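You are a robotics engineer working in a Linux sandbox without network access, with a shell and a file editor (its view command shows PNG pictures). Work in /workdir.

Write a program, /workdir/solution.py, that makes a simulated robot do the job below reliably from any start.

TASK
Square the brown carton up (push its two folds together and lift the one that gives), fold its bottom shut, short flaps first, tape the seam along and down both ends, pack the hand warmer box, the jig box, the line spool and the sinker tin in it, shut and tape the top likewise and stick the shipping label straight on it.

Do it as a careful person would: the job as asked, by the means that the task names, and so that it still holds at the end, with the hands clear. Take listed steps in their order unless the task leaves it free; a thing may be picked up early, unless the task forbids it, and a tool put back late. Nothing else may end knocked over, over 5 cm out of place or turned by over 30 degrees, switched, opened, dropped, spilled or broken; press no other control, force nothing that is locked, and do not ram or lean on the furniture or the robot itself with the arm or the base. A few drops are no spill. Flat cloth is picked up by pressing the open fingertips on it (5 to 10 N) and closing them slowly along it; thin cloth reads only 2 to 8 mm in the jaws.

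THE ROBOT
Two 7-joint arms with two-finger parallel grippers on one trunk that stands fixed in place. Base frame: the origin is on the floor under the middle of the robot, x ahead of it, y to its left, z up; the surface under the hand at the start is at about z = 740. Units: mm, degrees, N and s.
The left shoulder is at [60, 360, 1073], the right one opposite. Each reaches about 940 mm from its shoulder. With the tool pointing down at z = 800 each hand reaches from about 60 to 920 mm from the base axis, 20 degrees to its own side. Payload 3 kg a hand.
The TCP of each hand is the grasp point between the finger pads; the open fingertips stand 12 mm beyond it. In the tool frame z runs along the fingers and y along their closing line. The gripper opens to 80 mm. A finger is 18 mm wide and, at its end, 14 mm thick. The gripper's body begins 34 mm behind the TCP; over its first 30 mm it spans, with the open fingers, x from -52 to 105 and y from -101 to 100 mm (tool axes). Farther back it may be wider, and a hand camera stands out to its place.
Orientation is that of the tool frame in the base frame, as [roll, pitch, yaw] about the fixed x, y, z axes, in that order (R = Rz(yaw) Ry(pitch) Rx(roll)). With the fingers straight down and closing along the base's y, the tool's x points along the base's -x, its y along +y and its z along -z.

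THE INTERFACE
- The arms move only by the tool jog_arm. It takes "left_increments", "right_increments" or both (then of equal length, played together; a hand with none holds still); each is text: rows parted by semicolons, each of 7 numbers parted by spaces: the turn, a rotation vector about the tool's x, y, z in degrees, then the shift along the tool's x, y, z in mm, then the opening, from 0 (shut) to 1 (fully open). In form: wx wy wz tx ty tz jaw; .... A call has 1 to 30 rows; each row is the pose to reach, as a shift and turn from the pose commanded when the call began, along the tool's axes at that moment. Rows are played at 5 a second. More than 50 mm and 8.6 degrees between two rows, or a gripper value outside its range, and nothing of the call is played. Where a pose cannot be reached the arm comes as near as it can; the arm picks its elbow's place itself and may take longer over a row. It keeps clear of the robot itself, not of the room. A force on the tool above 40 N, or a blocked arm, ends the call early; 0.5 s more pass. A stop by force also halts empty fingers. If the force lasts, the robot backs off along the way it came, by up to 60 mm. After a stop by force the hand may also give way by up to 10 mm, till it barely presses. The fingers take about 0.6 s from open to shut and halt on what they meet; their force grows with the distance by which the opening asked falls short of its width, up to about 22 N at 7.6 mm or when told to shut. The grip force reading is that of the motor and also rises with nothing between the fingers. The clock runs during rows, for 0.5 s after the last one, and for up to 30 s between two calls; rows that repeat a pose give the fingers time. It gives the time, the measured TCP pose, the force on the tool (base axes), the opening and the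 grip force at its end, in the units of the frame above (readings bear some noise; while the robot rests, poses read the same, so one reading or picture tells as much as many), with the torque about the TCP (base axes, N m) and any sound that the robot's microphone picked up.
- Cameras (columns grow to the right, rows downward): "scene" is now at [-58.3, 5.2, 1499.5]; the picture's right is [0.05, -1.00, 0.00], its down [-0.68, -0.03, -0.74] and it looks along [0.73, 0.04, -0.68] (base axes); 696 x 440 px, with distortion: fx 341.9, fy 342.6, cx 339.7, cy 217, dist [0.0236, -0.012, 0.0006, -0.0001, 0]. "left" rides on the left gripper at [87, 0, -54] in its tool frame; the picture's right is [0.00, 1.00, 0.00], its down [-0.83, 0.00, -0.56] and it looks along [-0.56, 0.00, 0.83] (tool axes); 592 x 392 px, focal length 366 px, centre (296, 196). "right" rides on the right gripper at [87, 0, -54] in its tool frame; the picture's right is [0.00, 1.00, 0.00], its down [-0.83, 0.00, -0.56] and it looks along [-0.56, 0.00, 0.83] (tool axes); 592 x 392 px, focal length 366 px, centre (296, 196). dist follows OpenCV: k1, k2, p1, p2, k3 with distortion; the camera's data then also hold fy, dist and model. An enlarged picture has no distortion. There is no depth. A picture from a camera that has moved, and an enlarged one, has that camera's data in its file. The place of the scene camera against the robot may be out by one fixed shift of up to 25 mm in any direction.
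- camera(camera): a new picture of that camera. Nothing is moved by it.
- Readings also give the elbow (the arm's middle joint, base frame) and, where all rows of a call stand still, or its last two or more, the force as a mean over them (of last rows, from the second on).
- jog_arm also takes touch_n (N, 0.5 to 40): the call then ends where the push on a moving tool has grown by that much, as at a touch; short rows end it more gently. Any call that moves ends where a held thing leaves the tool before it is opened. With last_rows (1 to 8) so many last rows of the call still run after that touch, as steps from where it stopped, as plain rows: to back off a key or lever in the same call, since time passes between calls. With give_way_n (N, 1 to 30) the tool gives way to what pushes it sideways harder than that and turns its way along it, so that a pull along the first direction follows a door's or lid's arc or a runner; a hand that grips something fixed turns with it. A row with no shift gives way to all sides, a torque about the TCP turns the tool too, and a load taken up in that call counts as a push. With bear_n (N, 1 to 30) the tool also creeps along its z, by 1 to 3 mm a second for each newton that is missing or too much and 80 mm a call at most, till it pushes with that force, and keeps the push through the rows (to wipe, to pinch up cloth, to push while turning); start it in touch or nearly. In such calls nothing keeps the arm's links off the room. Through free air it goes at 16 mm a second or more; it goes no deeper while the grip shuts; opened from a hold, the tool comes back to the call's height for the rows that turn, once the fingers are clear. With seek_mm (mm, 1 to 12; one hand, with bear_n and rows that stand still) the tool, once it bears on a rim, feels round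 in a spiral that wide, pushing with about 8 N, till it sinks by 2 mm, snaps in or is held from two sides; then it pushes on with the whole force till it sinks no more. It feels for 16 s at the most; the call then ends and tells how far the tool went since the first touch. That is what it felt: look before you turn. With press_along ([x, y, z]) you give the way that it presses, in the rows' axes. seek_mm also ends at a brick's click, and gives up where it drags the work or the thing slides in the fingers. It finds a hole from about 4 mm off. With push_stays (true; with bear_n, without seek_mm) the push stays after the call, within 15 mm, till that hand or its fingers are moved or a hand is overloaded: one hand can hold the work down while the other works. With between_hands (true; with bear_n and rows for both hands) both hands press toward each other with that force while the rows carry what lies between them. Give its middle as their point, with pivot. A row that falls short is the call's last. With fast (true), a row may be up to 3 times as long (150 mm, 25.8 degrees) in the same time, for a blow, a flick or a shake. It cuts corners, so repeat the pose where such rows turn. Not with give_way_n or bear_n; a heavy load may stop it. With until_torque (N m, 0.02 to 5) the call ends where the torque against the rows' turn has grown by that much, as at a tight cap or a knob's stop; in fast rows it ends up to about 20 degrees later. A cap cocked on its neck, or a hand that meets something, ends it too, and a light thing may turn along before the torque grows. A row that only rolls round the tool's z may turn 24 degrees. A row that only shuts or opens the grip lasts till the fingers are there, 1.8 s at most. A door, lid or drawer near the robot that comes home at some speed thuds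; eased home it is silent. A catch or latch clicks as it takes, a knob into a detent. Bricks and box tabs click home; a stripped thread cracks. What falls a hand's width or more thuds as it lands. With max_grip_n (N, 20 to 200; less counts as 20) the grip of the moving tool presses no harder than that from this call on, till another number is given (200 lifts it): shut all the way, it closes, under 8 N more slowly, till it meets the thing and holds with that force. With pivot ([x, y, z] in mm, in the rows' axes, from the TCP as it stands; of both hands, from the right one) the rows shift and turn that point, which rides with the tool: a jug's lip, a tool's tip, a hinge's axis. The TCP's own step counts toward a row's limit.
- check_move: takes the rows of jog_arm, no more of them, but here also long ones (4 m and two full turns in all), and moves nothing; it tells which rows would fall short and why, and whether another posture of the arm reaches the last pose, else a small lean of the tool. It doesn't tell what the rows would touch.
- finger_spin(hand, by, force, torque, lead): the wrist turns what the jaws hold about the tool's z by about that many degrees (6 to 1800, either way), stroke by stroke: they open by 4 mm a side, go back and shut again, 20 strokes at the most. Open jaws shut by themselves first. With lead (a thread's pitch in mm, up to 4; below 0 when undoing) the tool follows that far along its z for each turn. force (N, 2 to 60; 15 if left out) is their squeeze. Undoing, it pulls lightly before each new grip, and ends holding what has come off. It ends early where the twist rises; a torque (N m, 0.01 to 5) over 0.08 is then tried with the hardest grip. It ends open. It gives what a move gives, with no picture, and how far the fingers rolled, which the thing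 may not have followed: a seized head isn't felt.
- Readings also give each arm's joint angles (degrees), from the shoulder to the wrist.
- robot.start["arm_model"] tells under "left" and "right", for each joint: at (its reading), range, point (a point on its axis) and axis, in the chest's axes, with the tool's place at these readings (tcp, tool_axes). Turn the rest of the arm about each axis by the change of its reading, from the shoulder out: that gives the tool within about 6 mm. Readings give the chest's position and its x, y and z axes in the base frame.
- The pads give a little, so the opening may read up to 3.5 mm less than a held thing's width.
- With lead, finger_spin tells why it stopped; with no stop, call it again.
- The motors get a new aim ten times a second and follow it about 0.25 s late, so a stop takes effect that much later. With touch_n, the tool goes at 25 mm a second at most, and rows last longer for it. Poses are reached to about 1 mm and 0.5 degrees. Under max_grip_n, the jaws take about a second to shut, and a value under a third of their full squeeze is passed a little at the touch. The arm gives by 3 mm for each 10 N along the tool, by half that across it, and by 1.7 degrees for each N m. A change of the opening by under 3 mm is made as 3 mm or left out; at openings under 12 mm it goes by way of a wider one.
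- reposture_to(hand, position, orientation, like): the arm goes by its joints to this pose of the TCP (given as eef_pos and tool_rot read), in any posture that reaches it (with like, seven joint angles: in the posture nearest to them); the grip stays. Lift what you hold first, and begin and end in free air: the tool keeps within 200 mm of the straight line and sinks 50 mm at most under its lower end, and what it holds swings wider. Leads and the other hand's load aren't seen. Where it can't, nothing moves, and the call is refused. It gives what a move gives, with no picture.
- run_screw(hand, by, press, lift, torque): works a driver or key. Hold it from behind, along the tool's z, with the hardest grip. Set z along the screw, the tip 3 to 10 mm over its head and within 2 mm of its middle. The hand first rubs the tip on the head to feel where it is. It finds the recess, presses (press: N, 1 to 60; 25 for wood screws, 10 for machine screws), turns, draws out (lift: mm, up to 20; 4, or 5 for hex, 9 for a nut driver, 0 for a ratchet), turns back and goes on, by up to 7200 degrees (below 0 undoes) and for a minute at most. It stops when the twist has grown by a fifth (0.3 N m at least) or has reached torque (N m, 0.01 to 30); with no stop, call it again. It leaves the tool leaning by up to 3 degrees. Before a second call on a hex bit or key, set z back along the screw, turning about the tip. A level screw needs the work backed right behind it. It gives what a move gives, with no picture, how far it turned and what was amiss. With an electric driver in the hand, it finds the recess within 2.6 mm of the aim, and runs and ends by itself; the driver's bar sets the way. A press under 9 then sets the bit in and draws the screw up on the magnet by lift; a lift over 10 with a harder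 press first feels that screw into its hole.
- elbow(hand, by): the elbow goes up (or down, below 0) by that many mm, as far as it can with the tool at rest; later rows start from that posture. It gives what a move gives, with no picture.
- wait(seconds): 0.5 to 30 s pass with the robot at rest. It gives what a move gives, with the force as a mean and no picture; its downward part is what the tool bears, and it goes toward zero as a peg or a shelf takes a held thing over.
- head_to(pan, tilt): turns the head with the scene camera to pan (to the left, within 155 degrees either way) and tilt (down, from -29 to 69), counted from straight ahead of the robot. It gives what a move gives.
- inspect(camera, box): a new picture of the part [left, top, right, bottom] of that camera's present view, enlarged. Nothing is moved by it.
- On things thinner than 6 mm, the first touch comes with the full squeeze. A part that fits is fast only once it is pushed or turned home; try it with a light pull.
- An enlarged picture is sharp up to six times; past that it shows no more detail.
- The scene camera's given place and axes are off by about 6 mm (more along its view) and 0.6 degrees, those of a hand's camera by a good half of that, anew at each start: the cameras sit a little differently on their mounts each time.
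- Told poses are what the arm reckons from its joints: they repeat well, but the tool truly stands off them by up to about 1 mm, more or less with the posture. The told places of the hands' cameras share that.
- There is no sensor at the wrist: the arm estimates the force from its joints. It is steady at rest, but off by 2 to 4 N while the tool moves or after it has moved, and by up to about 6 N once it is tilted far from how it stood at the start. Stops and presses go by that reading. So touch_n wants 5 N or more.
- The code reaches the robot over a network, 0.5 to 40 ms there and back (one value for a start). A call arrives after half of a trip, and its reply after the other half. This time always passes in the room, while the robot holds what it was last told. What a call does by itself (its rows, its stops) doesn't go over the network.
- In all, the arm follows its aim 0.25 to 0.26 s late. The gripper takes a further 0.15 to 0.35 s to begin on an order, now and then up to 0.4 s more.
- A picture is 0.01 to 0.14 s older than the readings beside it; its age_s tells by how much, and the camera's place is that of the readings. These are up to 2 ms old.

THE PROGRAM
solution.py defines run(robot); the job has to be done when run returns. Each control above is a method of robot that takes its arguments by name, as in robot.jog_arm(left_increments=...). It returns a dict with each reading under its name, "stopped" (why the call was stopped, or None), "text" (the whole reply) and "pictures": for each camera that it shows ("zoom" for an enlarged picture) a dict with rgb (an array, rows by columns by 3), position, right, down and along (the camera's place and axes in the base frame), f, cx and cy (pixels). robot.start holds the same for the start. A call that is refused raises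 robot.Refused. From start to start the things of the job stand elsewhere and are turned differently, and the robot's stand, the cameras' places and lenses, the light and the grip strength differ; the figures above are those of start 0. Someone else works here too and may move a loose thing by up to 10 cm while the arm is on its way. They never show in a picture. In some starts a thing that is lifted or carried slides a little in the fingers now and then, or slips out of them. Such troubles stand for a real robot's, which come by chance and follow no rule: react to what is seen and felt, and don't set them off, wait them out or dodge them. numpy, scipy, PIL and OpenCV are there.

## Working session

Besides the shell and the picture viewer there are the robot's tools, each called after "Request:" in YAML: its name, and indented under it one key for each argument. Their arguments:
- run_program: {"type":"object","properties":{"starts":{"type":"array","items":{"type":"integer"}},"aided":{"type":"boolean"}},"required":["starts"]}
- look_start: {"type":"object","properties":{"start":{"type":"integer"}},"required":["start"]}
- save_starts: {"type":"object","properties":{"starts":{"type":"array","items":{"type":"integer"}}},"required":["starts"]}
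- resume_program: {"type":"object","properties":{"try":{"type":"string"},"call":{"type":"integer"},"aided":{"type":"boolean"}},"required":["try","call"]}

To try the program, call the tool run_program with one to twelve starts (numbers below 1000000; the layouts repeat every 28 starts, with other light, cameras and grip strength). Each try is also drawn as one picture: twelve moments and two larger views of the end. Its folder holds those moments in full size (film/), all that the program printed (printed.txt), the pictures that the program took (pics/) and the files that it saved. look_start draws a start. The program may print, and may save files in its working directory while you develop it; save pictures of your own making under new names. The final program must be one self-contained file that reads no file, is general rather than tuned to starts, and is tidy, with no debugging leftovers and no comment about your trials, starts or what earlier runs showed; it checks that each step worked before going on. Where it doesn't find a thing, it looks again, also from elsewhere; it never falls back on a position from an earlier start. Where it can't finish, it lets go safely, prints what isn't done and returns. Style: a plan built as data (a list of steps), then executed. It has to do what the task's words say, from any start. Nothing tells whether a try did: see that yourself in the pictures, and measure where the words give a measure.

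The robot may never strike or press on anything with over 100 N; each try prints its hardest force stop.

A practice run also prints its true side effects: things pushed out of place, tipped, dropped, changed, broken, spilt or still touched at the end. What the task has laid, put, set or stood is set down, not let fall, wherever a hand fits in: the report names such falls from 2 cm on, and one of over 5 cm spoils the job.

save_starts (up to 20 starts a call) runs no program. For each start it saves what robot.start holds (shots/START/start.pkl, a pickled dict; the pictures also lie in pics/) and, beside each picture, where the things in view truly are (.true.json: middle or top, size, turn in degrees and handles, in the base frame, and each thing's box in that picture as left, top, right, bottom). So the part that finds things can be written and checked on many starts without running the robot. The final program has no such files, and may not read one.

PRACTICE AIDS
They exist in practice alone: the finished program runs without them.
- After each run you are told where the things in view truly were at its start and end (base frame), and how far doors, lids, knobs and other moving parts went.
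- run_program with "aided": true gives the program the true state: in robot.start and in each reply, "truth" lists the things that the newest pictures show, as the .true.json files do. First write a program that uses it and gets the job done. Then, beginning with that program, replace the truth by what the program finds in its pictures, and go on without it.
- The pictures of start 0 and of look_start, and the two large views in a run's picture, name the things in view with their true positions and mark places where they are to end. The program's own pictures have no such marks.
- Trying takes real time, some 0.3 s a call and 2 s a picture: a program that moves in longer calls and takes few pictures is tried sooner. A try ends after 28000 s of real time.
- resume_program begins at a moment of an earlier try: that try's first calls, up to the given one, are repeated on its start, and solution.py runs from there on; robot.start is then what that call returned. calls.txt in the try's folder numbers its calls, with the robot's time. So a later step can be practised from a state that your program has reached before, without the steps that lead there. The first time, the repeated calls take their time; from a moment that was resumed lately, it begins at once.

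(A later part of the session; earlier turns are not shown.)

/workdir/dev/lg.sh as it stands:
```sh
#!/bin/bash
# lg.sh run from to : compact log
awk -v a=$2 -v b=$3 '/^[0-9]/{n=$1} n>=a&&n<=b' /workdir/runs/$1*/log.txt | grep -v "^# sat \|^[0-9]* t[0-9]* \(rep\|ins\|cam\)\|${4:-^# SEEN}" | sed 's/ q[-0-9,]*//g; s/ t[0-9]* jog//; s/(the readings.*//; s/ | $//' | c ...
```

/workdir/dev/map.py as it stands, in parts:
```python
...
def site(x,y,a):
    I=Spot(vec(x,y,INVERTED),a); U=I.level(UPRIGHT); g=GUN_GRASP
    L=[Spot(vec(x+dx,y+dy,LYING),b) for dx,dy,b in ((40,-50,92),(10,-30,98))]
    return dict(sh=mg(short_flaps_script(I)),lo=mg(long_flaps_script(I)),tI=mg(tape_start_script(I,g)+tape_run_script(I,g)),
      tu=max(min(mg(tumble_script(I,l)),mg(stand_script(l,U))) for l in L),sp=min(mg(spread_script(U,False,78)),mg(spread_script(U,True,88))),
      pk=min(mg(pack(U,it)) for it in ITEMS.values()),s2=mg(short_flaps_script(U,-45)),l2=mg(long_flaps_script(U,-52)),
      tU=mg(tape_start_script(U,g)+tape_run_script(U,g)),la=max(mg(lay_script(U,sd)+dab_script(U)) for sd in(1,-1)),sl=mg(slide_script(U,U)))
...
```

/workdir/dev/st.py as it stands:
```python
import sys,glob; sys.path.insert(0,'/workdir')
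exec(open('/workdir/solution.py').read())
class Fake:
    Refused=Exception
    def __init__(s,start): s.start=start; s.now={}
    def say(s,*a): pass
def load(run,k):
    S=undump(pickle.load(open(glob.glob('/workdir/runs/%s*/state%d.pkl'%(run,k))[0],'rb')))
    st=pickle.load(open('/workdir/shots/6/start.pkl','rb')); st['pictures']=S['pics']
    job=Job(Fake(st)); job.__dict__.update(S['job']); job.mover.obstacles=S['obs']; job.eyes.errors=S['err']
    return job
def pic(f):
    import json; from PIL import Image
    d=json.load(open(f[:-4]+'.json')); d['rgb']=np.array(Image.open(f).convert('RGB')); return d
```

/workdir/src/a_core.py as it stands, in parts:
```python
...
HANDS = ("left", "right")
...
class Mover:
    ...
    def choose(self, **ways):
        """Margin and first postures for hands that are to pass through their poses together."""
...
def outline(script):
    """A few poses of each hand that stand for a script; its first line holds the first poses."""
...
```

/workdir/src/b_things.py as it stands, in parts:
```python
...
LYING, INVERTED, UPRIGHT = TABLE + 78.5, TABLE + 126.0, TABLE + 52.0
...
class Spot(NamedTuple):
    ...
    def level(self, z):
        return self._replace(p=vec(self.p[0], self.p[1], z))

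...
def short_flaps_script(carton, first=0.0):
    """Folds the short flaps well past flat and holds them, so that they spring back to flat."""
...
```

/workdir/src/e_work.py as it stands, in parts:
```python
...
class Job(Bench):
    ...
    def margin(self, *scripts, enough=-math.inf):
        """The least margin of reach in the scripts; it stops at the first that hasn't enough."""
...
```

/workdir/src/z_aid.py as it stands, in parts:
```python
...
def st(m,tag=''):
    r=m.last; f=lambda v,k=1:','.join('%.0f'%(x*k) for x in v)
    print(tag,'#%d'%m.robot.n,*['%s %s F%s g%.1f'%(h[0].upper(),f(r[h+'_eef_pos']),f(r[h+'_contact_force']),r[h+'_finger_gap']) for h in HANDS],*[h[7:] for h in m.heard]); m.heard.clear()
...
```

Request:
run_program:
  starts: [0,5,8,14]
  aided: true

```text
start 0: the program ran to its end; ended at 257 s after 179 calls; force stops 0; side effects: none; picture: runs/061_start0/film.png
truly, at the start (base frame, mm): brown carton middle [750.0, -175.0, 742.0], turned -90.0 degrees; hand warmer box middle [611.0, 194.0, 757.0], turned 17.0 degrees; brown carton inside top [705.0, -175.0, 818.0], turned -90.0 degrees; jig box middle [848.0, 223.0, 753.0], turned -110.0 degrees; line spool middle [742.0, 150.0, 752.0], turned -27.0 degrees; sinker tin middle [672.0, -3.0, 754.0], turned -27.0 degrees; shipping label middle [858.0, 48.0, 815.0], turned -84.0 degrees; brown carton back bottom flap middle [661.0, -325.0, 751.0], turned to 0.0 degrees (shut 90.0, open 0.0); brown carton right bottom flap middle [665.0, -350.0, 744.0], turned to -0.0 degrees (shut 90.0, open 0.0); brown carton front bottom flap middle [661.0, -175.0, 742.0], turned to 0.0 degrees (shut 90.0, open 0.0); brown carton left bottom flap middle [665.0, -150.0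, 748.0], turned to 0.0 degrees (shut 90.0, open 0.0); brown carton back wall middle [750.0, -325.0, 751.0], turned to 178.0 degrees (shut 90.0, open 0.0); brown carton left wall middle [750.0, -150.0, 748.0], turned to 2.0 degrees (shut 90.0, open 0.0); brown carton back top flap middle [839.0, -325.0, 751.0], turned to 0.0 degrees (shut 90.0, open 0.0); label feeder middle [884.0, 51.0, 777.0], turned -84.0 degrees
truly, at the end (base frame, mm): brown carton middle [602.0, -96.0, 866.0], turned -44.0 degrees; hand warmer box middle [618.0, 218.0, 757.0], turned -90.0 degrees; brown carton inside top [655.0, -41.0, 911.0], turned -44.0 degrees; jig box middle [848.0, 223.0, 753.0], turned -110.0 degrees; line spool middle [780.0, 340.0, 752.0], turned -33.0 degrees; sinker tin middle [721.0, 260.0, 754.0], turned -31.0 degrees; shipping label middle [858.0, 48.0, 815.0], turned -84.0 degrees
truly, parts that move: brown carton back bottom flap turns from 90 (shut) to 0 (open) degrees: 0 at the start, -2.9 to 1.1 on the way, -1.2 at the end; brown carton right bottom flap turns from 90 (shut) to 0 (open) degrees: -0 at the start, -0 to -0 on the way, 0 at the end; brown carton front bottom flap turns from 90 (shut) to 0 (open) degrees: 0 at the start, 0 to 0.1 on the way, 0.1 at the end; brown carton left bottom flap turns from 90 (shut) to 0 (open) degrees: 0 at the start, 0 to 0 on the way, -0 at the end; brown carton back wall turns from 90 (shut) to 0 (open) degrees: 178 at the start, 45 to 178 on the way, 104.7 at the end; brown carton left wall turns from 90 (shut) to 0 (open) degrees: 2 at the start, 2 to 135.1 on the way, 75.3 at the end; brown carton back top flap turns from 90 (shut) to 0 (open) degrees: 0 at the start, 0 to 0.1 on the way, 0 at the end;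 brown carton left top flap turns from 90 (shut) to 0 (open) degrees: 0 at the start, 0 to 0 on the way, -0 at the end
0@0; 1@31 [660. -60.] 122; 2@31; 3@124;   TROUBLE #167 fold the short bottom flaps the poses are out of reach
  TROUBLE #171 fold the short bottom flaps the poses are out of reach
  TROUBLE #175 fold the short bottom flaps the poses are out of reach
  TROUBLE #179 fold the short bottom flaps the poses are out of reach

start 5: the program ran to its end; ended at 1305 s after 771 calls; force stops 0; side effects: hand warmer box was let fall 2 cm into its place; line spool was let fall 3 cm into its place; sinker tin was let fall 2 cm into its place; picture: runs/061_start5/film.png
truly, at the start (base frame, mm): hand warmer box middle [671.0, 143.0, 757.0], turned 179.0 degrees; brown carton inside top [655.0, -275.0, 818.0], turned -90.0 degrees; jig box middle [562.0, -116.0, 753.0], turned -97.0 degrees; line spool middle [578.0, 75.0, 752.0], turned 61.0 degrees; sinker tin middle [748.0, -6.0, 754.0], turned 147.0 degrees; shipping label middle [878.0, -162.0, 815.0], turned -89.0 degrees; brown carton back bottom flap middle [611.0, -425.0, 751.0], turned to 0.0 degrees (shut 90.0, open 0.0); brown carton front bottom flap middle [611.0, -275.0, 742.0], turned to 0.0 degrees (shut 90.0, open 0.0); brown carton left bottom flap middle [615.0, -250.0, 748.0], turned to 0.0 degrees (shut 90.0, open 0.0); brown carton back wall middle [700.0, -425.0, 751.0], turned to 178.0 degrees (shut 90.0, open 0.0); brown carton left wall middle [700.0, -250.0, 748.0], turned to 2.0 degrees (shut 90.0, open 0.0); brown carton back top flap middle [789.0, -425.0, 751.0], turned to 0.0 degrees (shut 90.0, open 0.0); brown carton left top flap middle [785.0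, -250.0, 748.0], turned to 0.0 degrees (shut 90.0, open 0.0); brown carton front top flap middle [789.0, -275.0, 742.0], turned to 0.0 degrees (shut 90.0, open 0.0)
truly, at the end (base frame, mm): brown carton middle [691.0, -5.0, 792.0], turned -70.0 degrees; hand warmer box middle [611.0, 32.0, 764.0], turned 36.0 degrees; brown carton inside top [619.0, -31.0, 748.0], turned -70.0 degrees; jig box middle [626.0, -88.0, 760.0], turned 38.0 degrees; line spool middle [576.0, -45.0, 757.0], turned 104.0 degrees; sinker tin middle [663.0, -24.0, 759.0], turned 10.0 degrees; shipping label middle [591.0, -44.0, 845.0], turned 19.0 degrees
truly, parts that move: brown carton back bottom flap turns from 90 (shut) to 0 (open) degrees: 0 at the start, -2.9 to 90.3 on the way, 90 at the end; brown carton front bottom flap turns from 90 (shut) to 0 (open) degrees: 0 at the start, 0 to 90.3 on the way, 90 at the end; brown carton left bottom flap turns from 90 (shut) to 0 (open) degrees: 0 at the start, 0 to 142.8 on the way, 89.7 at the end; brown carton back wall turns from 90 (shut) to 0 (open) degrees: 178 at the start, 45 to 178 on the way, 90.4 at the end; brown carton left wall turns from 90 (shut) to 0 (open) degrees: 2 at the start, 2 to 135.1 on the way, 89.6 at the end; brown carton back top flap turns from 90 (shut) to 0 (open) degrees: 0 at the start, -87.6 to 90.3 on the way, 90.2 at the end; brown carton left top flap turns from 90 (shut) to 0 (open) degrees: 0 at the start, -81.3 to 138.6 on the way, 89.9 at the end; brown carton front top flap turns from 90 (shut) to 0 (open) degrees: 0 at the start, -87.8 to 90.3 on the way, 90.2 at the end
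0@0; 1@30 [630. -60.] 120; 2@30; 3@142; 4@163; 5@205; slip [ 0.2  0.5 -2.3] 0.4 -0.3 -0.4 -0.8 -0.7 -5.1 6@242 rip rip, rip snap; 7@306; 8@334; 9@355; 10@373; 11@387; 12@417; 13@446; 14@474; 15@504; 16@521; slip [-0.1  0.4 -1.5] 0.3 -2.2 3.6 -4.9 -3.1 -10.7   TROUBLE #598 tape the top there is no tape on the seam at -90, the seam at -70, the seam at -50, the seam at -10, the seam at 10
slip [-0.4  0.3 -1.4] 0.5 -1.1 -1.0 -1.5 -1.2 -5.5 17@534 rip rip, rip rip, rip, rip rip, snap rip, snap, rip snap snap, rip, rip; 18@695; label [10.3 -1.   1.1  7.5] 0.76 0.01 stuck (array([-0.6, -2.1]), np.float64(-0.6)) 19@732; 20@770;

start 8: the program ran to its end; ended at 609 s after 396 calls; force stops 1, the hardest at 44 N; side effects: parcel gun on the floor; picture: runs/061_start8/film.png
truly, at the start (base frame, mm): brown carton middle [650.0, -275.0, 742.0], turned -90.0 degrees; hand warmer box middle [679.0, -59.0, 757.0], turned 100.0 degrees; brown carton inside top [605.0, -275.0, 818.0], turned -90.0 degrees; jig box middle [522.0, -41.0, 753.0], turned -115.0 degrees; line spool middle [749.0, 35.0, 752.0], turned -80.0 degrees; sinker tin middle [522.0, 67.0, 754.0], turned -108.0 degrees; shipping label middle [796.0, -90.0, 815.0], turned -93.0 degrees; brown carton front bottom flap middle [561.0, -275.0, 742.0], turned to 0.0 degrees (shut 90.0, open 0.0); brown carton back bottom flap middle [561.0, -425.0, 751.0], turned to 0.0 degrees (shut 90.0, open 0.0); brown carton left bottom flap middle [565.0, -250.0, 748.0], turned to 0.0 degrees (shut 90.0, open 0.0); brown carton left wall middle [650.0, -250.0, 748.0], turned to 2.0 degrees (shut 90.0, open 0.0); brown carton back wall middle [650.0, -425.0, 751.0], turned to 178.0 degrees (shut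 90.0, open 0.0); brown carton left top flap middle [735.0, -250.0, 748.0], turned to 0.0 degrees (shut 90.0, open 0.0); brown carton front top flap middle [739.0, -275.0, 742.0], turned to 0.0 degrees (shut 90.0, open 0.0); brown carton back top flap middle [739.0, -425.0, 751.0], turned to 0.0 degrees (shut 90.0, open 0.0); label feeder middle [822.0, -91.0, 777.0], turned -93.0 degrees
truly, at the end (base frame, mm): brown carton middle [527.0, -93.0, 866.0], turned -62.0 degrees; hand warmer box middle [721.0, 197.0, 757.0], turned 180.0 degrees; brown carton inside top [595.0, -56.0, 911.0], turned -62.0 degrees; jig box middle [580.0, 241.0, 753.0], turned 90.0 degrees; line spool middle [762.0, 100.0, 752.0], turned -28.0 degrees; sinker tin middle [500.0, 180.0, 754.0], turned -82.0 degrees; shipping label middle [796.0, -90.0, 815.0], turned -93.0 degrees; brown carton left bottom flap middle [565.0, -1.0, 913.0], turned to 89.7 degrees (shut 90.0, open 0.0); brown carton front bottom flap middle [561.0, -75.0, 917.0], turned to 89.9 degrees (shut 90.0, open 0.0); brown carton back bottom flap middle [630.0, -39.0, 917.0], turned to 89.9 degrees (shut 90.0, open 0.0); brown carton left wall middle [547.0, 33.0, 866.0], turned to 89.5 degrees (shut 90.0, open 0.0); brown carton right bottom flap middle [626.0, -113.0, 913.0], turned to 89.7 degrees (shut 90.0, open 0.0); brown carton back wall middle [663.0, -21.0, 866.0], turned to 90.5 degrees (shut 90.0, open 0.0); brown carton right wall middle [644.0, -146.0, 866.0], turned to 89.5 degrees (shut 90.0, open 0.0); brown carton left top flap middle [547.0, 33.0, 782.0], turned to -0.1 degrees (shut 90.0, open 0.0); brown carton front top flap middle [528.0, -92.0, 778.0], turned to 1.2 degrees (shut 90.0, open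 0.0)
truly, parts that move: brown carton front bottom flap turns from 90 (shut) to 0 (open) degrees: 0 at the start, -1.4 to 90.3 on the way, 89.9 at the end; brown carton back bottom flap turns from 90 (shut) to 0 (open) degrees: 0 at the start, -3 to 90.3 on the way, 89.9 at the end; brown carton left bottom flap turns from 90 (shut) to 0 (open) degrees: 0 at the start, 0 to 146.1 on the way, 89.7 at the end; brown carton left wall turns from 90 (shut) to 0 (open) degrees: 2 at the start, 2 to 135.1 on the way, 89.5 at the end; brown carton back wall turns from 90 (shut) to 0 (open) degrees: 178 at the start, 45 to 178 on the way, 90.5 at the end; brown carton left top flap turns from 90 (shut) to 0 (open) degrees: 0 at the start, -0.1 to 0 on the way, -0.1 at the end; brown carton front top flap turns from 90 (shut) to 0 (open) degrees: 0 at the start, 0 to 1.2 on the way, 1.2 at the end; brown carton back top flap turns from 90 (shut) to 0 (open) degrees: 0 at the start, 0 to 1.6 on the way, 1 at the end
0@0; 1@30 [590. -60.] 118; 2@30; 3@145; 4@166; 5@210; slip [ 1.6  0.  -2.9] 1.4 -3.0 -11.6   TROUBLE #281 tape the bottom stopped in row 6 (left hand): the force on the tool passed its limit at 44 N 
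  TROUBLE #328 tape the bottom the tape gun isn't in the fingers
  TROUBLE #363 tape the bottom the tape gun is nowhere to be seen
  TROUBLE #396 tape the bottom the tape gun is nowhere to be seen

start 14: the program ran to its end; ended at 540 s after 342 calls; force stops 1, the hardest at 49 N; side effects: none; picture: runs/061_start14/film.png
truly, at the start (base frame, mm): brown carton middle [698.0, -166.0, 742.0], turned -85.0 degrees; hand warmer box middle [609.0, 2.0, 757.0], turned 73.0 degrees; brown carton inside top [654.0, -171.0, 818.0], turned -85.0 degrees; jig box middle [492.0, 48.0, 753.0], turned -170.0 degrees; line spool middle [489.0, 226.0, 752.0], turned -120.0 degrees; sinker tin middle [618.0, 207.0, 754.0], turned 88.0 degrees; shipping label middle [720.0, 108.0, 815.0], turned -112.0 degrees; brown carton back bottom flap middle [624.0, -324.0, 751.0], turned to 0.0 degrees (shut 90.0, open 0.0); brown carton back wall middle [712.0, -316.0, 751.0], turned to 178.0 degrees (shut 90.0, open 0.0); brown carton front bottom flap middle [610.0, -175.0, 742.0], turned to 0.0 degrees (shut 90.0, open 0.0); brown carton left bottom flap middle [611.0, -149.0, 748.0], turned to 0.0 degrees (shut 90.0, open 0.0); brown carton left wall middle [696.0, -141.0, 748.0], turned to 2.0 degrees (shut 90.0, open 0.0); brown carton back top flap middle [801.0, -307.0, 751.0], turned to 0.0 degrees (shut 90.0, open 0.0); label feeder middle [744.0, 98.0, 777.0], turned -112.0 degrees; brown carton left top flap middle [780.0, -133.0, 748.0], turned to 0.0 degrees (shut 90.0, open 0.0); brown carton front top flap middle [787.0, -158.0, 742.0], turned to 0.0 degrees (shut 90.0, open 0.0)
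truly, at the end (base frame, mm): brown carton middle [447.0, 32.0, 866.0], turned -70.0 degrees; hand warmer box middle [702.0, 299.0, 757.0], turned 0.0 degrees; brown carton inside top [519.0, 58.0, 911.0], turned -70.0 degrees; jig box middle [499.0, 337.0, 753.0], turned -180.0 degrees; line spool middle [489.0, 226.0, 752.0], turned -120.0 degrees; sinker tin middle [600.0, 260.0, 754.0], turned 86.0 degrees; shipping label middle [720.0, 108.0, 815.0], turned -112.0 degrees; brown carton left bottom flap middle [498.0, 114.0, 913.0], turned to 89.7 degrees (shut 90.0, open 0.0); brown carton left wall middle [486.0, 151.0, 866.0], turned to 87.4 degrees (shut 90.0, open 0.0); brown carton back bottom flap middle [558.0, 65.0, 917.0], turned to 89.9 degrees (shut 90.0, open 0.0); brown carton front bottom flap middle [483.0, 45.0, 917.0], turned to 89.9 degrees (shut 90.0, open 0.0)
truly, parts that move: brown carton back bottom flap turns from 90 (shut) to 0 (open) degrees: 0 at the start, -2.9 to 90.3 on the way, 89.9 at the end; brown carton back wall turns from 90 (shut) to 0 (open) degrees: 178 at the start, 45 to 178 on the way, 92.6 at the end; brown carton front bottom flap turns from 90 (shut) to 0 (open) degrees: 0 at the start, -1.3 to 90.3 on the way, 89.9 at the end; brown carton left bottom flap turns from 90 (shut) to 0 (open) degrees: 0 at the start, 0 to 134.5 on the way, 89.7 at the end; brown carton left wall turns from 90 (shut) to 0 (open) degrees: 2 at the start, 2 to 135.1 on the way, 87.4 at the end; brown carton back top flap turns from 90 (shut) to 0 (open) degrees: 0 at the start, 0 to 2.1 on the way, 1.2 at the end; brown carton left top flap turns from 90 (shut) to 0 (open) degrees: 0 at the start, 0 to 0 on the way, -0 at the end;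 brown carton front top flap turns from 90 (shut) to 0 (open) degrees: 0 at the start, 0 to 1.4 on the way, 1.4 at the end
rests 13318/0.44/0.05 0@0; 1@37 [590. -60.] 118;   TROUBLE #88 square the carton up stopped in row 5 (left hand): the held thing left the tool; the commanded pose is now the measured one
rests 5832/0.61/0.00 4705/0.63/0.04 2706/0.54/0.16 2@37; 3@167; 4@189; 5@233; slip [-0.5 -0.5  0.4] -0.4 -1.2 -10.2 -5.6 -8.9   TROUBLE #308 tape the bottom the roller doesn't meet the carton
  TROUBLE #310 tape the bottom stopped in row 1 (left hand): the force on the tool passed its limit at 49 N 
rests 13036/0.90/0.00 9020/0.58/0.05 8478/0.50/0.07 9799/0.60/0.00   TROUBLE #335 tape the bottom the poses are out of reach
  TROUBLE #342 tape the bottom the poses are out of reach
```

```bash
cd /workdir; dev/lg.sh 061_start0 100 179 | cut -c1-150 | head -70
```

```text
# fit 167404 0.97 0.001
#   C 693 -217 90 1 -0 0 -0 0 err [ 0.9 -3.1] 0.2 in=648,-214,818/-90
101 l4 r4 | L 465,382,1198 F0,-0,0 g60 R 466,-463,1198 F-2,0,-0 g80
107 l3 r3 | L 692,-96,769 F-0,-1,0 g60 R 693,-440,783 F-2,-1,-1 g80
109 l3 r3 | L 693,-96,754 F0,0,1 g60 R 694,-440,768 F-2,-1,1 g80
110 l3 | L 693,-104,754 F0,1,3 g60 R 694,-439,768 F-2,-1,0 g80
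111 r8 | L 693,-101,754 F0,2,2 g60 R 693,-425,768 F-1,-2,0 g80 | stopped in row 7 (right hand): the force on the tool changed by as much as was asked;
112 l9 r9 | L 694,-97,754 F-2,10,3 g60 R 694,-418,800 F0,-11,0 g80
113 l16 r16 | L 693,-63,783 F-2,2,-2 g60 R 693,-227,901 F0,-2,4 g80
114 l5 | L 692,29,955 F-1,-0,0 g60 R 692,-226,900 F-0,0,3 g80
115 r6 | L 692,30,956 F-1,-1,0 g60 R 696,-159,869 F-0,-10,26 g80
116 t185 wai {'seconds': 25} | L 692,30,956 F-1,-0,0 g60 R 695,-157,869 F-0,-7,26 g80
117 r12 | L 693,30,955 F-1,-0,1 g60 R 693,-303,973 F0,-0,-0 g80
# fit 196864 0.96 0.002
#   C 691 -216 90 93 0 0 0 0 err [ 0.4 -1.6] -0.5 in=646,-215,818/-89
# STEP 3 stand it bottom up
125 r4 | L 466,383,1198 F-0,-1,1 g60 R 466,-463,1198 F-2,0,-1 g40
133 r5 | L 466,383,1198 F-0,-1,0 g60 R 580,-216,895 F-4,-0,4 g40
134 r4 | L 466,383,1198 F-0,-1,0 g60 R 580,-216,895 F-3,-0,4 g3
135 r5 | L 466,383,1198 F-0,-1,0 g60 R 580,-217,935 F-4,0,2 g3
136 r16 | L 466,383,1199 F-1,-0,1 g60 R 727,-18,1018 F-1,-0,2 g3
137 r3 | L 466,383,1198 F-1,-0,0 g60 R 728,-18,989 F-1,-0,1 g3
138 r5 | L 466,383,1198 F-1,-0,0 g60 R 729,-18,978 F0,-2,4 g3
139 r4 | L 466,383,1198 F-1,-0,1 g60 R 728,-18,976 F-1,-1,1 g32
140 r2 | L 466,383,1198 F-0,0,0 g60 R 727,-18,1047 F-1,1,2 g32
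# fit 190671 0.97 0.000
#   C 656 -54 122 92 -0 -1 1 0 err [ 1.3 -2.4] -0.5 in=655,-51,911/-58
# STEP 4 fold the short bottom flaps
146 l4 r4 | L 466,383,1198 F-1,0,2 g60 R 466,-463,1198 F-2,0,-0 g60
155 l3 r3 | L 582,68,888 F-2,1,0 g60 R 731,-176,888 F-2,1,-2 g60
156 l3 r3 | L 590,55,888 F-2,0,-0 g60 R 723,-162,888 F-1,-0,-2 g60
157 l4 r4 | L 596,46,888 F-3,3,-0 g60 R 718,-154,889 F1,-3,-3 g60
158 l2 r2 | L 599,38,887 F-2,0,0 g60 R 721,-158,888 F-1,-1,-2 g60
159 l4 r4 | L 589,55,888 F-0,-1,-1 g60 R 731,-175,888 F-1,0,-2 g60
160 l3 r3 | L 581,67,988 F-0,0,1 g60 R 740,-187,988 F-1,-1,-3 g60
# fit 191448 0.96 0.005
#   C 666 -56 136 100 -1 -2 1 -4 err [ 10.7 -15.7] -0.2 in=655,-41,911/-44
# TROUBLE the poses are out of reach
# fit 196854 0.97 0.000
#   C 666 -56 136 104 -1 0 2 -0 err [ 11.  -15.5] 0.4 in=655,-41,911/-44
# TROUBLE the poses are out of reach
# fit 197752 0.97 0.000
#   C 666 -56 136 105 -1 1 2 -0 err [ 10.9 -15.4] 0.4 in=655,-41,911/-44
# TROUBLE the poses are out of reach
# fit 197806 0.97 0.001
#   C 666 -56 136 105 -2 1 2 -0 err [ 10.8 -15.4] 0.4 in=655,-41,911/-44
# TROUBLE the poses are out of reach
```

View /workdir/runs/061_start0/film.png

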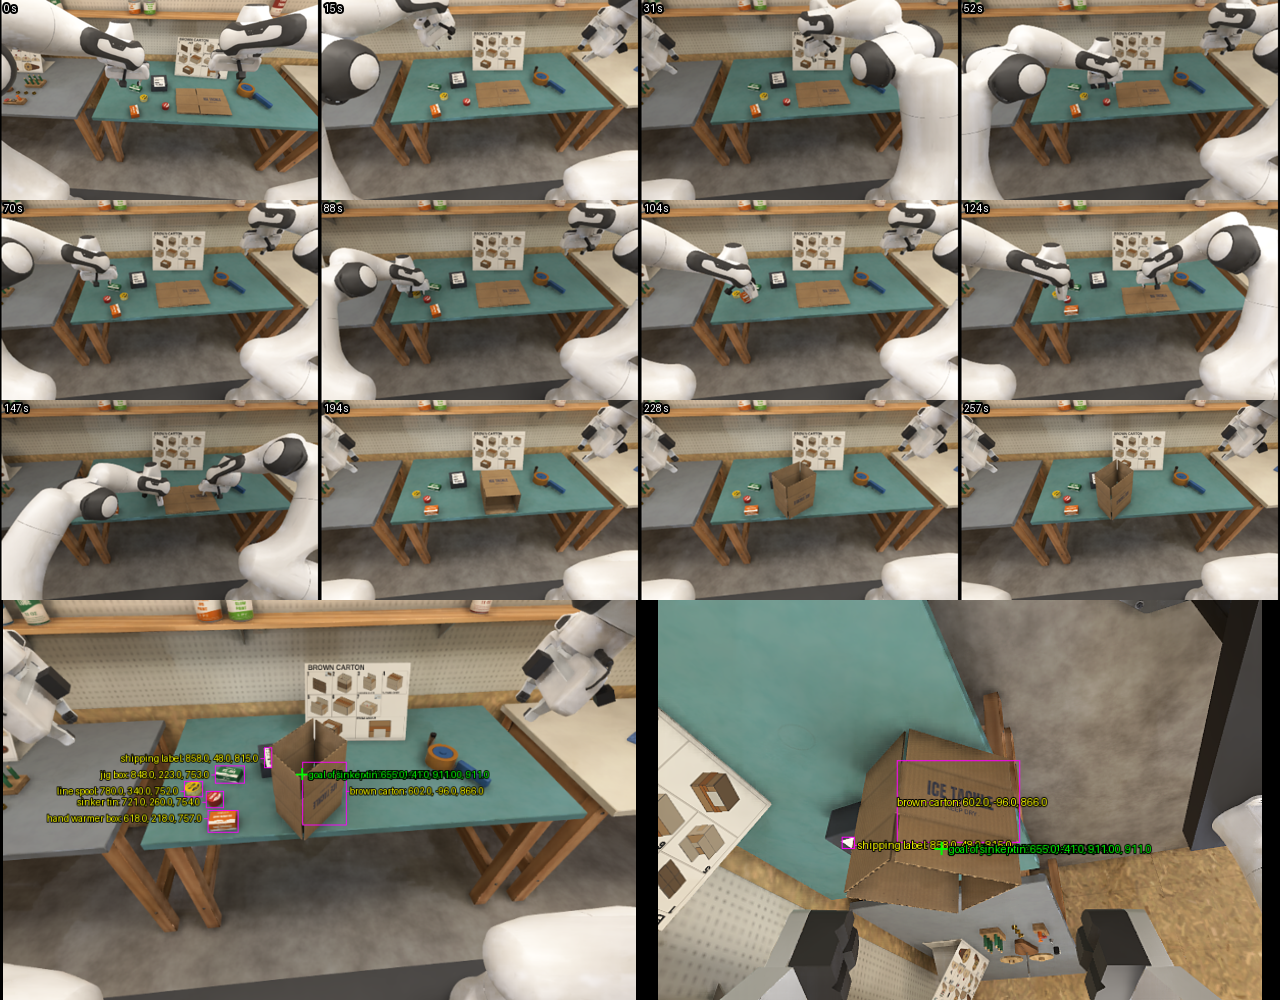

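```bash
cd /workdir; dev/lg.sh 061_start8 236 300 | cut -c1-170 | head -70; echo; dev/lg.sh 061_start14 285 312
```

```text
239 l28 r28 | L 648,-15,928 F2,1,6 g80 R 542,-96,927 F-3,-1,3 g80
240 t406 wai {'seconds': 25} | L 648,-15,928 F1,1,5 g80 R 542,-96,926 F-2,-0,2 g80
241 l8 r8 | L 688,8,1044 F-1,-1,2 g80 R 502,-118,1045 F-0,0,-2 g80
# fit 145297 0.94 0.001
#   C 595 -56 119 92 52 87 51 87 err [-0.1 -0.2] -0.8 in=596,-56,911/-60
# STEP 6 tape the bottom
248 r4 | L 466,382,1198 F1,-2,0 g80 R 466,-462,1198 F-1,1,-1 g48
252 r5 | L 466,382,1198 F-1,0,1 g80 R 617,-660,816 F-1,1,1 g48
254 r1 | L 466,382,1198 F-1,0,0 g80 R 617,-661,777 F-2,0,-0 g48
255 r4 | L 466,382,1198 F-1,0,0 g80 R 617,-662,777 F-2,0,-0 g22
257 r4 | L 467,382,1198 F-1,-1,1 g80 R 617,-662,806 F-2,0,-5 g22
258 r4 | L 466,382,1198 F0,-1,2 g80 R 616,-661,907 F-2,1,-5 g22
259 l4 r4 | L 466,383,1198 F-0,-1,1 g48 R 616,-661,907 F-2,1,-5 g22
270 l6 | L 564,2,946 F-1,-0,8 g48 R 674,-214,1084 F-2,2,-6 g22
271 l4 | L 564,1,933 F-0,0,13 g47 R 674,-214,1084 F-2,2,-6 g22
272 r2 | L 564,1,933 F-1,0,13 g47 R 661,-190,1061 F-0,1,-5 g22
273 r7 | L 564,1,933 F-1,0,13 g47 R 650,-170,1062 F2,-3,-5 g22 | heard: rip
274 r8 | L 564,1,933 F-1,0,12 g47 R 651,-171,1099 F0,-4,-7 g22 | heard: rip
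275 r10 | L 564,1,933 F-1,0,13 g47 R 645,-163,1118 F1,-3,-0 g22 | heard: rip
276 r6 | L 563,2,933 F-4,4,15 g48 R 681,-227,1079 F4,-6,-5 g25 | heard: rip
277 r4 | L 563,2,932 F-5,4,14 g48 R 666,-200,1067 F4,-9,-5 g29
278 l2 | L 564,-0,943 F-2,-1,-0 g48 R 664,-195,1067 F-2,1,-6 g22 | heard: snap
279 l13 | L 618,34,950 F-3,-1,2 g0 R 664,-195,1067 F-1,2,-6 g22
280 l3 | L 618,35,939 F-2,-0,18 g0 R 663,-195,1068 F0,2,-6 g22
281 l6 | L 620,34,937 F-2,-4,12 g0 R 664,-195,1068 F-1,1,-6 g22 | stopped in row 6 (left hand): the force on the tool passed its limit at 44 N 
# TROUBLE stopped in row 6 (left hand): the force on the tool passed its limit at 44 N 
282 r9 | L 620,34,937 F-3,-0,9 g0 R 645,-214,1213 F-1,2,-6 g22
283 l4 | L 621,33,944 F1,-4,15 g39 R 645,-214,1213 F-0,2,-6 g22
284 l9 | L 628,54,1088 F-1,0,1 g40 R 646,-213,1213 F-1,2,-6 g22
# fit 123626 0.84 0.001
#   C 553 38 113 92 90 90 90 90 err [-0.6 -1.4] 0.2 in=554,38,911/-67 lbf=90
# fit 124279 0.84 0.001
#   C 553 38 113 92 90 90 90 90 err [-0.4 -1.2] 0.3 in=554,38,911/-67 lbf=90
299 l4 r4 | L 466,383,1199 F-0,0,2 g60 R 466,-463,1198 F-2,2,-1 g60 | heard: thud, thud

295 l6 | L 551,-6,945 F1,-1,7 g48 R 661,-222,1084 F-0,-3,-1 g22
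296 l4 | L 551,-7,932 F0,-1,12 g47 R 661,-222,1084 F0,-3,-1 g22
297 r2 | L 551,-7,932 F0,-1,12 g47 R 648,-198,1064 F4,0,-3 g22
298 r7 | L 551,-7,932 F-1,-1,13 g47 R 636,-178,1064 F4,-6,-2 g22 | heard: rip
299 r8 | L 551,-7,932 F-2,0,14 g47 R 636,-176,1100 F5,-6,-5 g22 | heard: rip
300 r10 | L 551,-7,932 F-2,-0,13 g47 R 631,-168,1122 F3,-6,2 g22 | heard: rip
301 r6 | L 551,-6,932 F-2,1,13 g47 R 667,-233,1082 F5,-5,-3 g26 | heard: rip
302 r4 | L 551,-6,932 F-2,1,12 g47 R 652,-206,1073 F7,-9,-2 g30
303 l2 | L 551,-6,947 F-0,-2,0 g48 R 650,-202,1073 F0,0,-5 g22
304 l13 | L 603,29,953 F3,-3,-0 g0 R 650,-202,1073 F0,1,-3 g22
305 l3 | L 604,29,938 F1,-5,8 g0 R 650,-202,1073 F1,1,-3 g22
306 l6 | L 606,29,935 F2,-5,38 g0 R 649,-202,1073 F1,1,-3 g22
307 r8 | L 606,29,934 F2,-5,38 g0 R 621,-150,1073 F2,-2,-3 g22
308 r9 | L 606,29,934 F2,-5,38 g0 R 587,-90,1067 F5,-8,-3 g28 | heard: snap
# TROUBLE the roller doesn't meet the carton
309 r4 | L 606,29,934 F2,-4,38 g0 R 587,-90,1067 F1,-1,2 g39 | right hand out of reach, approached as far as the arm can: row 1 (row 1: the arm can't take that pose from 
310 l4 | L 609,24,943 F-2,1,12 g26 R 588,-89,1067 F1,-2,2 g39 | stopped in row 1 (left hand): the force on the tool passed its limit at 49 N 
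# TROUBLE stopped in row 1 (left hand): the force on the tool passed its limit at 49 N 
311 l9 | L 615,43,1090 F2,-2,-2 g40 R 588,-90,1066 F2,2,2 g39
# MOVED blue tape gun 723.0 -51.0 769.0 -159.0
```

View /workdir/runs/061_start14/film.png

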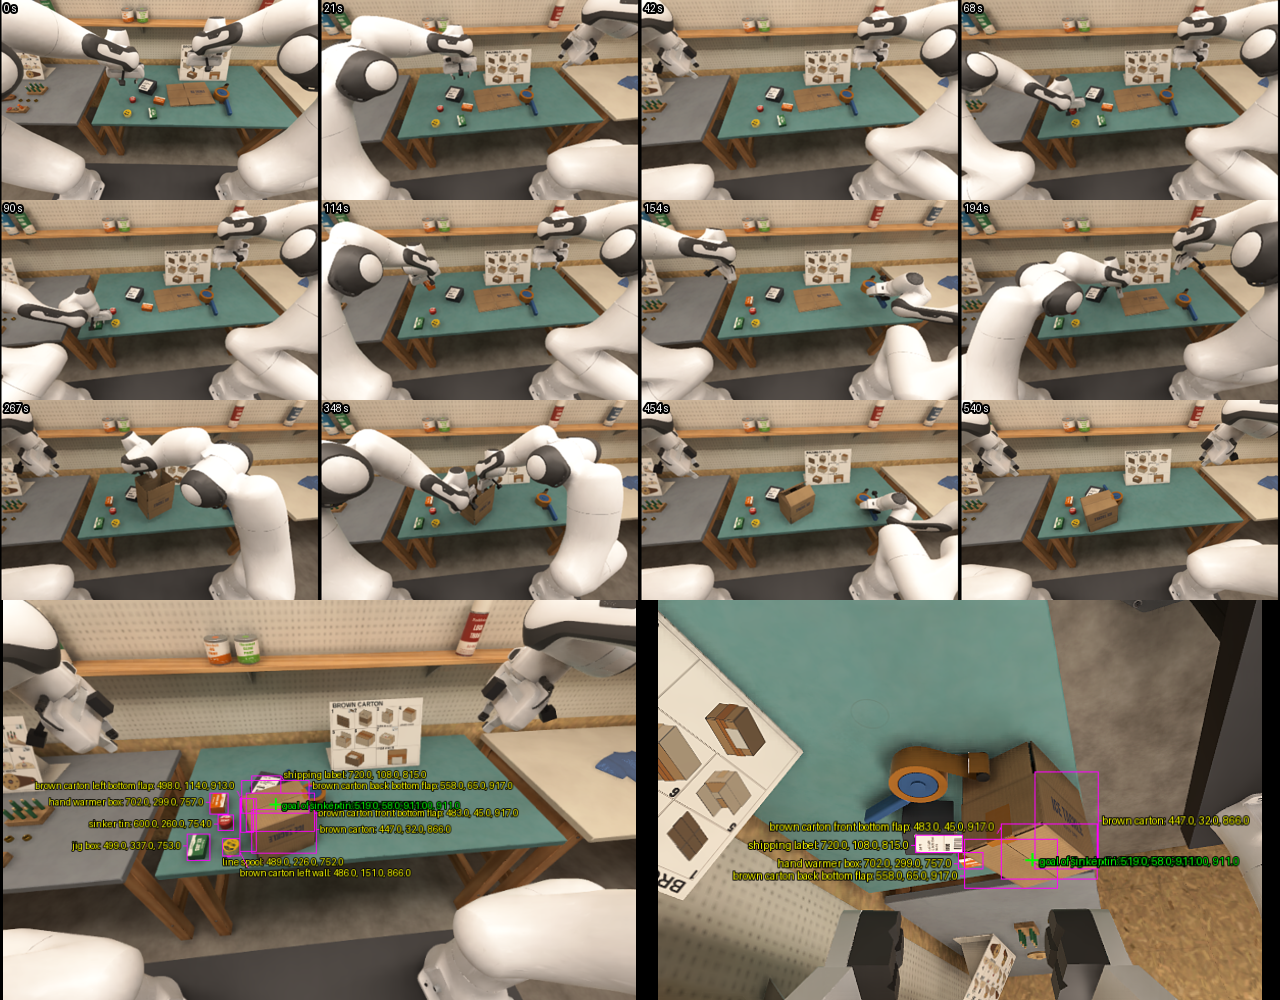

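```bash
cd /workdir; dev/lg.sh 061_start5 268 296 | cut -c1-130; echo; dev/lg.sh 061_start5 558 600 | cut -c1-130; grep "^# sat" runs/061_start5/log.txt | awk '{printf "%s ",$NF}'
```

```text
268 r7 | L 581,-10,933 F1,1,13 g47 R 676,-176,1065 F1,-8,-4 g22 | heard: rip
269 r8 | L 581,-10,933 F1,1,13 g47 R 675,-176,1101 F-0,-5,-5 g22 | heard: rip
270 r10 | L 581,-10,933 F2,-0,12 g47 R 669,-167,1122 F1,-4,0 g22 | heard: rip
271 r6 | L 581,-10,933 F1,0,13 g47 R 707,-228,1086 F-2,-1,3 g22 | heard: rip
272 r4 | L 581,-10,933 F1,-0,13 g47 R 691,-201,1085 F1,-2,4 g22 | heard: rip
273 l4 | L 580,-10,957 F1,0,-0 g48 R 691,-201,1085 F1,-2,2 g22
274 l13 | L 632,28,963 F0,-0,-2 g0 R 690,-201,1085 F-0,-1,4 g22
275 l3 | L 632,28,946 F0,-1,1 g0 R 690,-201,1085 F-1,-1,3 g22
276 l6 | L 633,28,936 F-2,2,13 g0 R 690,-201,1085 F-0,-1,3 g22
277 r8 | L 633,28,936 F-1,2,12 g0 R 658,-150,1085 F-0,-3,3 g22 | heard: rip, rip
278 r9 | L 633,28,936 F-1,2,12 g0 R 620,-90,1085 F-2,-3,1 g22 | heard: rip
279 r28 | L 633,28,936 F0,-0,12 g0 R 468,150,1025 F0,-2,-3 g22
280 r7 | L 633,28,936 F0,0,12 g0 R 469,148,993 F-2,2,-1 g22 | heard: rip
281 r12 | L 633,28,936 F0,0,12 g0 R 502,98,1041 F-1,2,-7 g22 | heard: snap
282 r13 | L 633,28,936 F0,-0,12 g0 R 472,146,1027 F-2,-1,-3 g22
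283 l3 | L 656,37,1047 F2,-1,1 g0 R 471,146,1027 F-2,-1,-4 g22
293 r4 | L 466,383,1198 F0,2,0 g0 R 741,-686,807 F0,-1,-4 g22
294 r1 | L 466,383,1198 F-0,1,-0 g0 R 741,-685,777 F-0,-2,1 g22
295 r4 | L 466,383,1198 F-0,1,-0 g0 R 742,-685,778 F1,-2,5 g48
296 r3 | L 466,383,1198 F0,1,-0 g0 R 741,-685,816 F1,-2,-1 g48

558 l4 | L 602,3,859 F1,3,9 g47 R 711,-212,1010 F-0,-2,-6 g22
559 r2 | L 602,3,859 F1,3,9 g47 R 698,-189,990 F0,-2,-3 g22
560 r7 | L 602,3,859 F0,3,10 g47 R 687,-169,990 F2,-7,-6 g22 | heard: rip
561 r8 | L 602,3,859 F1,3,9 g47 R 686,-169,1027 F1,-4,-6 g22 | heard: rip
562 r10 | L 602,3,859 F1,3,9 g47 R 680,-159,1047 F2,-5,0 g22 | heard: rip
563 r6 | L 602,3,859 F0,4,9 g47 R 718,-230,1019 F7,-15,24 g25
564 r4 | L 602,4,859 F-1,4,9 g47 R 703,-200,1010 F3,-9,-5 g30 | heard: rip
# MOVED hand warmer box 582.0 66.0 764.0 45.0
# MOVED jig box 616.0 -48.0 760.0 47.0
# MOVED line spool 560.0 -15.0 757.0 114.0
# MOVED sinker tin 642.0 20.0 759.0 20.0
565 l4 | L 602,4,886 F1,2,0 g48 R 700,-194,1011 F-0,-2,-7 g22
566 l13 | L 656,38,892 F2,2,-0 g0 R 700,-194,1011 F-1,-2,-7 g22
567 l3 | L 656,38,874 F-0,2,2 g0 R 700,-194,1011 F-1,-2,-7 g22
568 l6 | L 656,38,862 F1,0,11 g0 R 700,-194,1012 F-1,-2,-7 g22
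569 r8 | L 656,38,862 F1,-0,11 g0 R 671,-142,1011 F-1,-1,-6 g22
570 r9 | L 656,38,863 F1,0,11 g0 R 637,-78,1007 F-2,-4,0 g22 | heard: snap, rip, rip
571 r28 | L 656,38,862 F1,-1,11 g0 R 502,171,949 F0,-3,3 g24 | heard: rip, rip, rip
572 r7 | L 656,38,862 F1,-0,11 g0 R 506,163,917 F-3,-0,7 g29 | heard: rip
573 r14 | L 656,38,862 F1,0,11 g0 R 534,110,967 F-2,1,9 g32 | heard: rip, rip
574 r13 | L 656,38,862 F2,-0,11 g0 R 507,161,950 F-0,-4,4 g32 | heard: rip, rip
575 l3 | L 683,40,968 F1,2,-1 g0 R 507,161,950 F-0,-3,4 g32
585 r5 | L 466,382,1198 F2,1,-1 g0 R 742,-684,807 F-1,-0,-3 g22
586 r1 | L 466,382,1198 F2,0,-1 g0 R 742,-685,778 F1,-2,2 g22
587 r4 | L 466,382,1198 F2,0,-1 g0 R 742,-685,778 F1,-2,0 g48
# MOVED blue tape gun 782.0 -672.0 769.0 -8.0
588 r3 | L 466,382,1198 F2,-0,-1 g0 R 742,-685,816 F1,-0,0 g48
589 r3 | L 466,382,1198 F2,0,-1 g0 R 742,-685,946 F1,-1,1 g48
# fit 93771 0.81 0.001
#   C 598 6 120 90 90 90 90 90 err [-1.8  0.7] -0.1 in=599,6,748/-60
# TROUBLE there is no tape on the seam at -90, the seam at -70, the seam at -50, the seam at -10, the seam at 10
599 l4 | L 466,382,1198 F1,0,0 g40 R 756,-281,1001 F-0,-0,-0 g48
28 29 28 28 28 29 28 28 28 30 22 30 1 0 -0 44 -0 -1 29 28 29 28 29 30 28 -1 23 28 28 29 28 29 4 -0 0 28 28 28 28 28 28 28 27 28 28 29 23 28 
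```

```bash
cd /workdir; cat > dev/g5.py <<'E'
exec(open('/workdir/dev/st.py').read())
job=load('061_start0',4); print(job.site,job.carton,job.flaps)
for c in (job.carton,job.site.level(INVERTED)):
  for f in (0,-1):
    s=short_flaps_script(c,f); print(job.margin(s),end=' ')
    o=job.mover.obstacles; job.mover.obstacles={}; print(job.margin(s),[job.mover.choose(**{h:outline(s)[h]})[0] for h in HANDS]); job.mover.obstacles=o
print(job.mover.obstacles['leaflet'])
E
OMP_NUM_THREADS=1 python dev/g5.py; dev/lg.sh 061_start8 166 212 | grep -v "^# fit" | cut -c1-120 | head -24;  dev/lg.sh 061_start5 163 205 | grep "^#" | grep -v "^# fit"
```

```text
Spot(p=array([660., -60.,   0.]), yaw=np.float64(121.88888888888889)) Spot(p=array([656.40009229, -53.72305384, 866.        ]), yaw=np.float64(121.5187858482262)) [-0.04801647 -1.22721972  0.59711549  0.18779745]
-1.8779370062009804 27.36284922168977 [np.float64(30.479805252396844), np.float64(27.36284922168977)]
-1.8779392723154018 27.20529399188382 [np.float64(30.433955154222204), np.float64(27.20529399188382)]
-5.086329338093272 25.220566560953955 [np.float64(30.815911920700366), np.float64(25.220566560953955)]
-5.086330852141565 25.06318985429806 [np.float64(27.758161686581165), np.float64(25.06318985429806)]
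[Box(centre=array([1115.82483301, -298.11436086,  925.4135171 ]), R=array([[ 0.95106602,  0.10452846,  0.29077006],
       [-0.09996107,  0.9945219 , -0.03056116],
       [-0.2923717 ,  0.        ,  0.95630476]]), half=array([ 25.        , 211.95821045, 200.        ]))]
#   C 584 -52 117 91 -2 1 0 1 err [-0.6 -1.1] -0.6 in=584,-51,911/-62
# STEP 4 fold the short bottom flaps
167 l4 r4 | L 466,383,1198 F0,-0,2 g60 R 466,-463,1199 F-2,-0,0 g60
176 l3 r3 | L 518,75,888 F1,0,2 g60 R 650,-179,888 F1,1,-1 g60
177 l3 r3 | L 526,61,888 F-1,1,3 g60 R 643,-165,888 F0,2,-1 g60
178 l4 r4 | L 531,52,888 F-2,1,2 g60 R 638,-157,888 F2,-2,-1 g60
179 l2 r2 | L 536,42,888 F-1,-0,2 g60 R 644,-162,888 F1,1,-1 g60
180 l4 r4 | L 527,59,888 F-0,-2,3 g60 R 653,-179,888 F0,2,-1 g60
181 l3 r3 | L 519,73,988 F-0,-0,1 g60 R 661,-193,989 F1,1,-2 g60
#   C 599 -53 132 101 -0 0 -0 -2 err [  9.8 -15.8] -0.7 in=589,-38,911/-47
191 l4 r4 | L 466,383,1198 F-0,1,2 g80 R 467,-463,1198 F-2,2,-0 g80
200 l29 r29 | L 522,31,889 F2,-3,6 g80 R 676,-138,887 F-3,2,2 g80
201 t322 wai {'seconds': 20} | L 521,32,888 F3,-3,4 g80 R 677,-138,887 F-3,2,2 g80
202 l11 r11 | L 526,27,1021 F-0,-0,-0 g80 R 672,-134,1021 F0,1,-1 g80
#   C 601 -55 133 95 0 89 -1 89 err [ 1.8 -1.9] -0.2 in=599,-53,911/-47
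# STEP 5 fold the long bottom flaps
211 l4 r4 | L 466,383,1199 F0,-1,1 g60 R 466,-463,1199 F-1,1,1 g60
#   C 627 -53 120 91 0 2 0 1 err [0.7 0.3] -0.5 in=627,-53,911/-60
# STEP 4 fold the short bottom flaps
#   C 616 -65 135 102 -0 1 4 -1 err [  9.8 -14.7] -0.1 in=606,-50,911/-45
#   C 608 -62 136 97 -4 90 5 90 err [-5.1  1.1] 1.5 in=613,-63,911/-45
# STEP 5 fold the long bottom flaps
```

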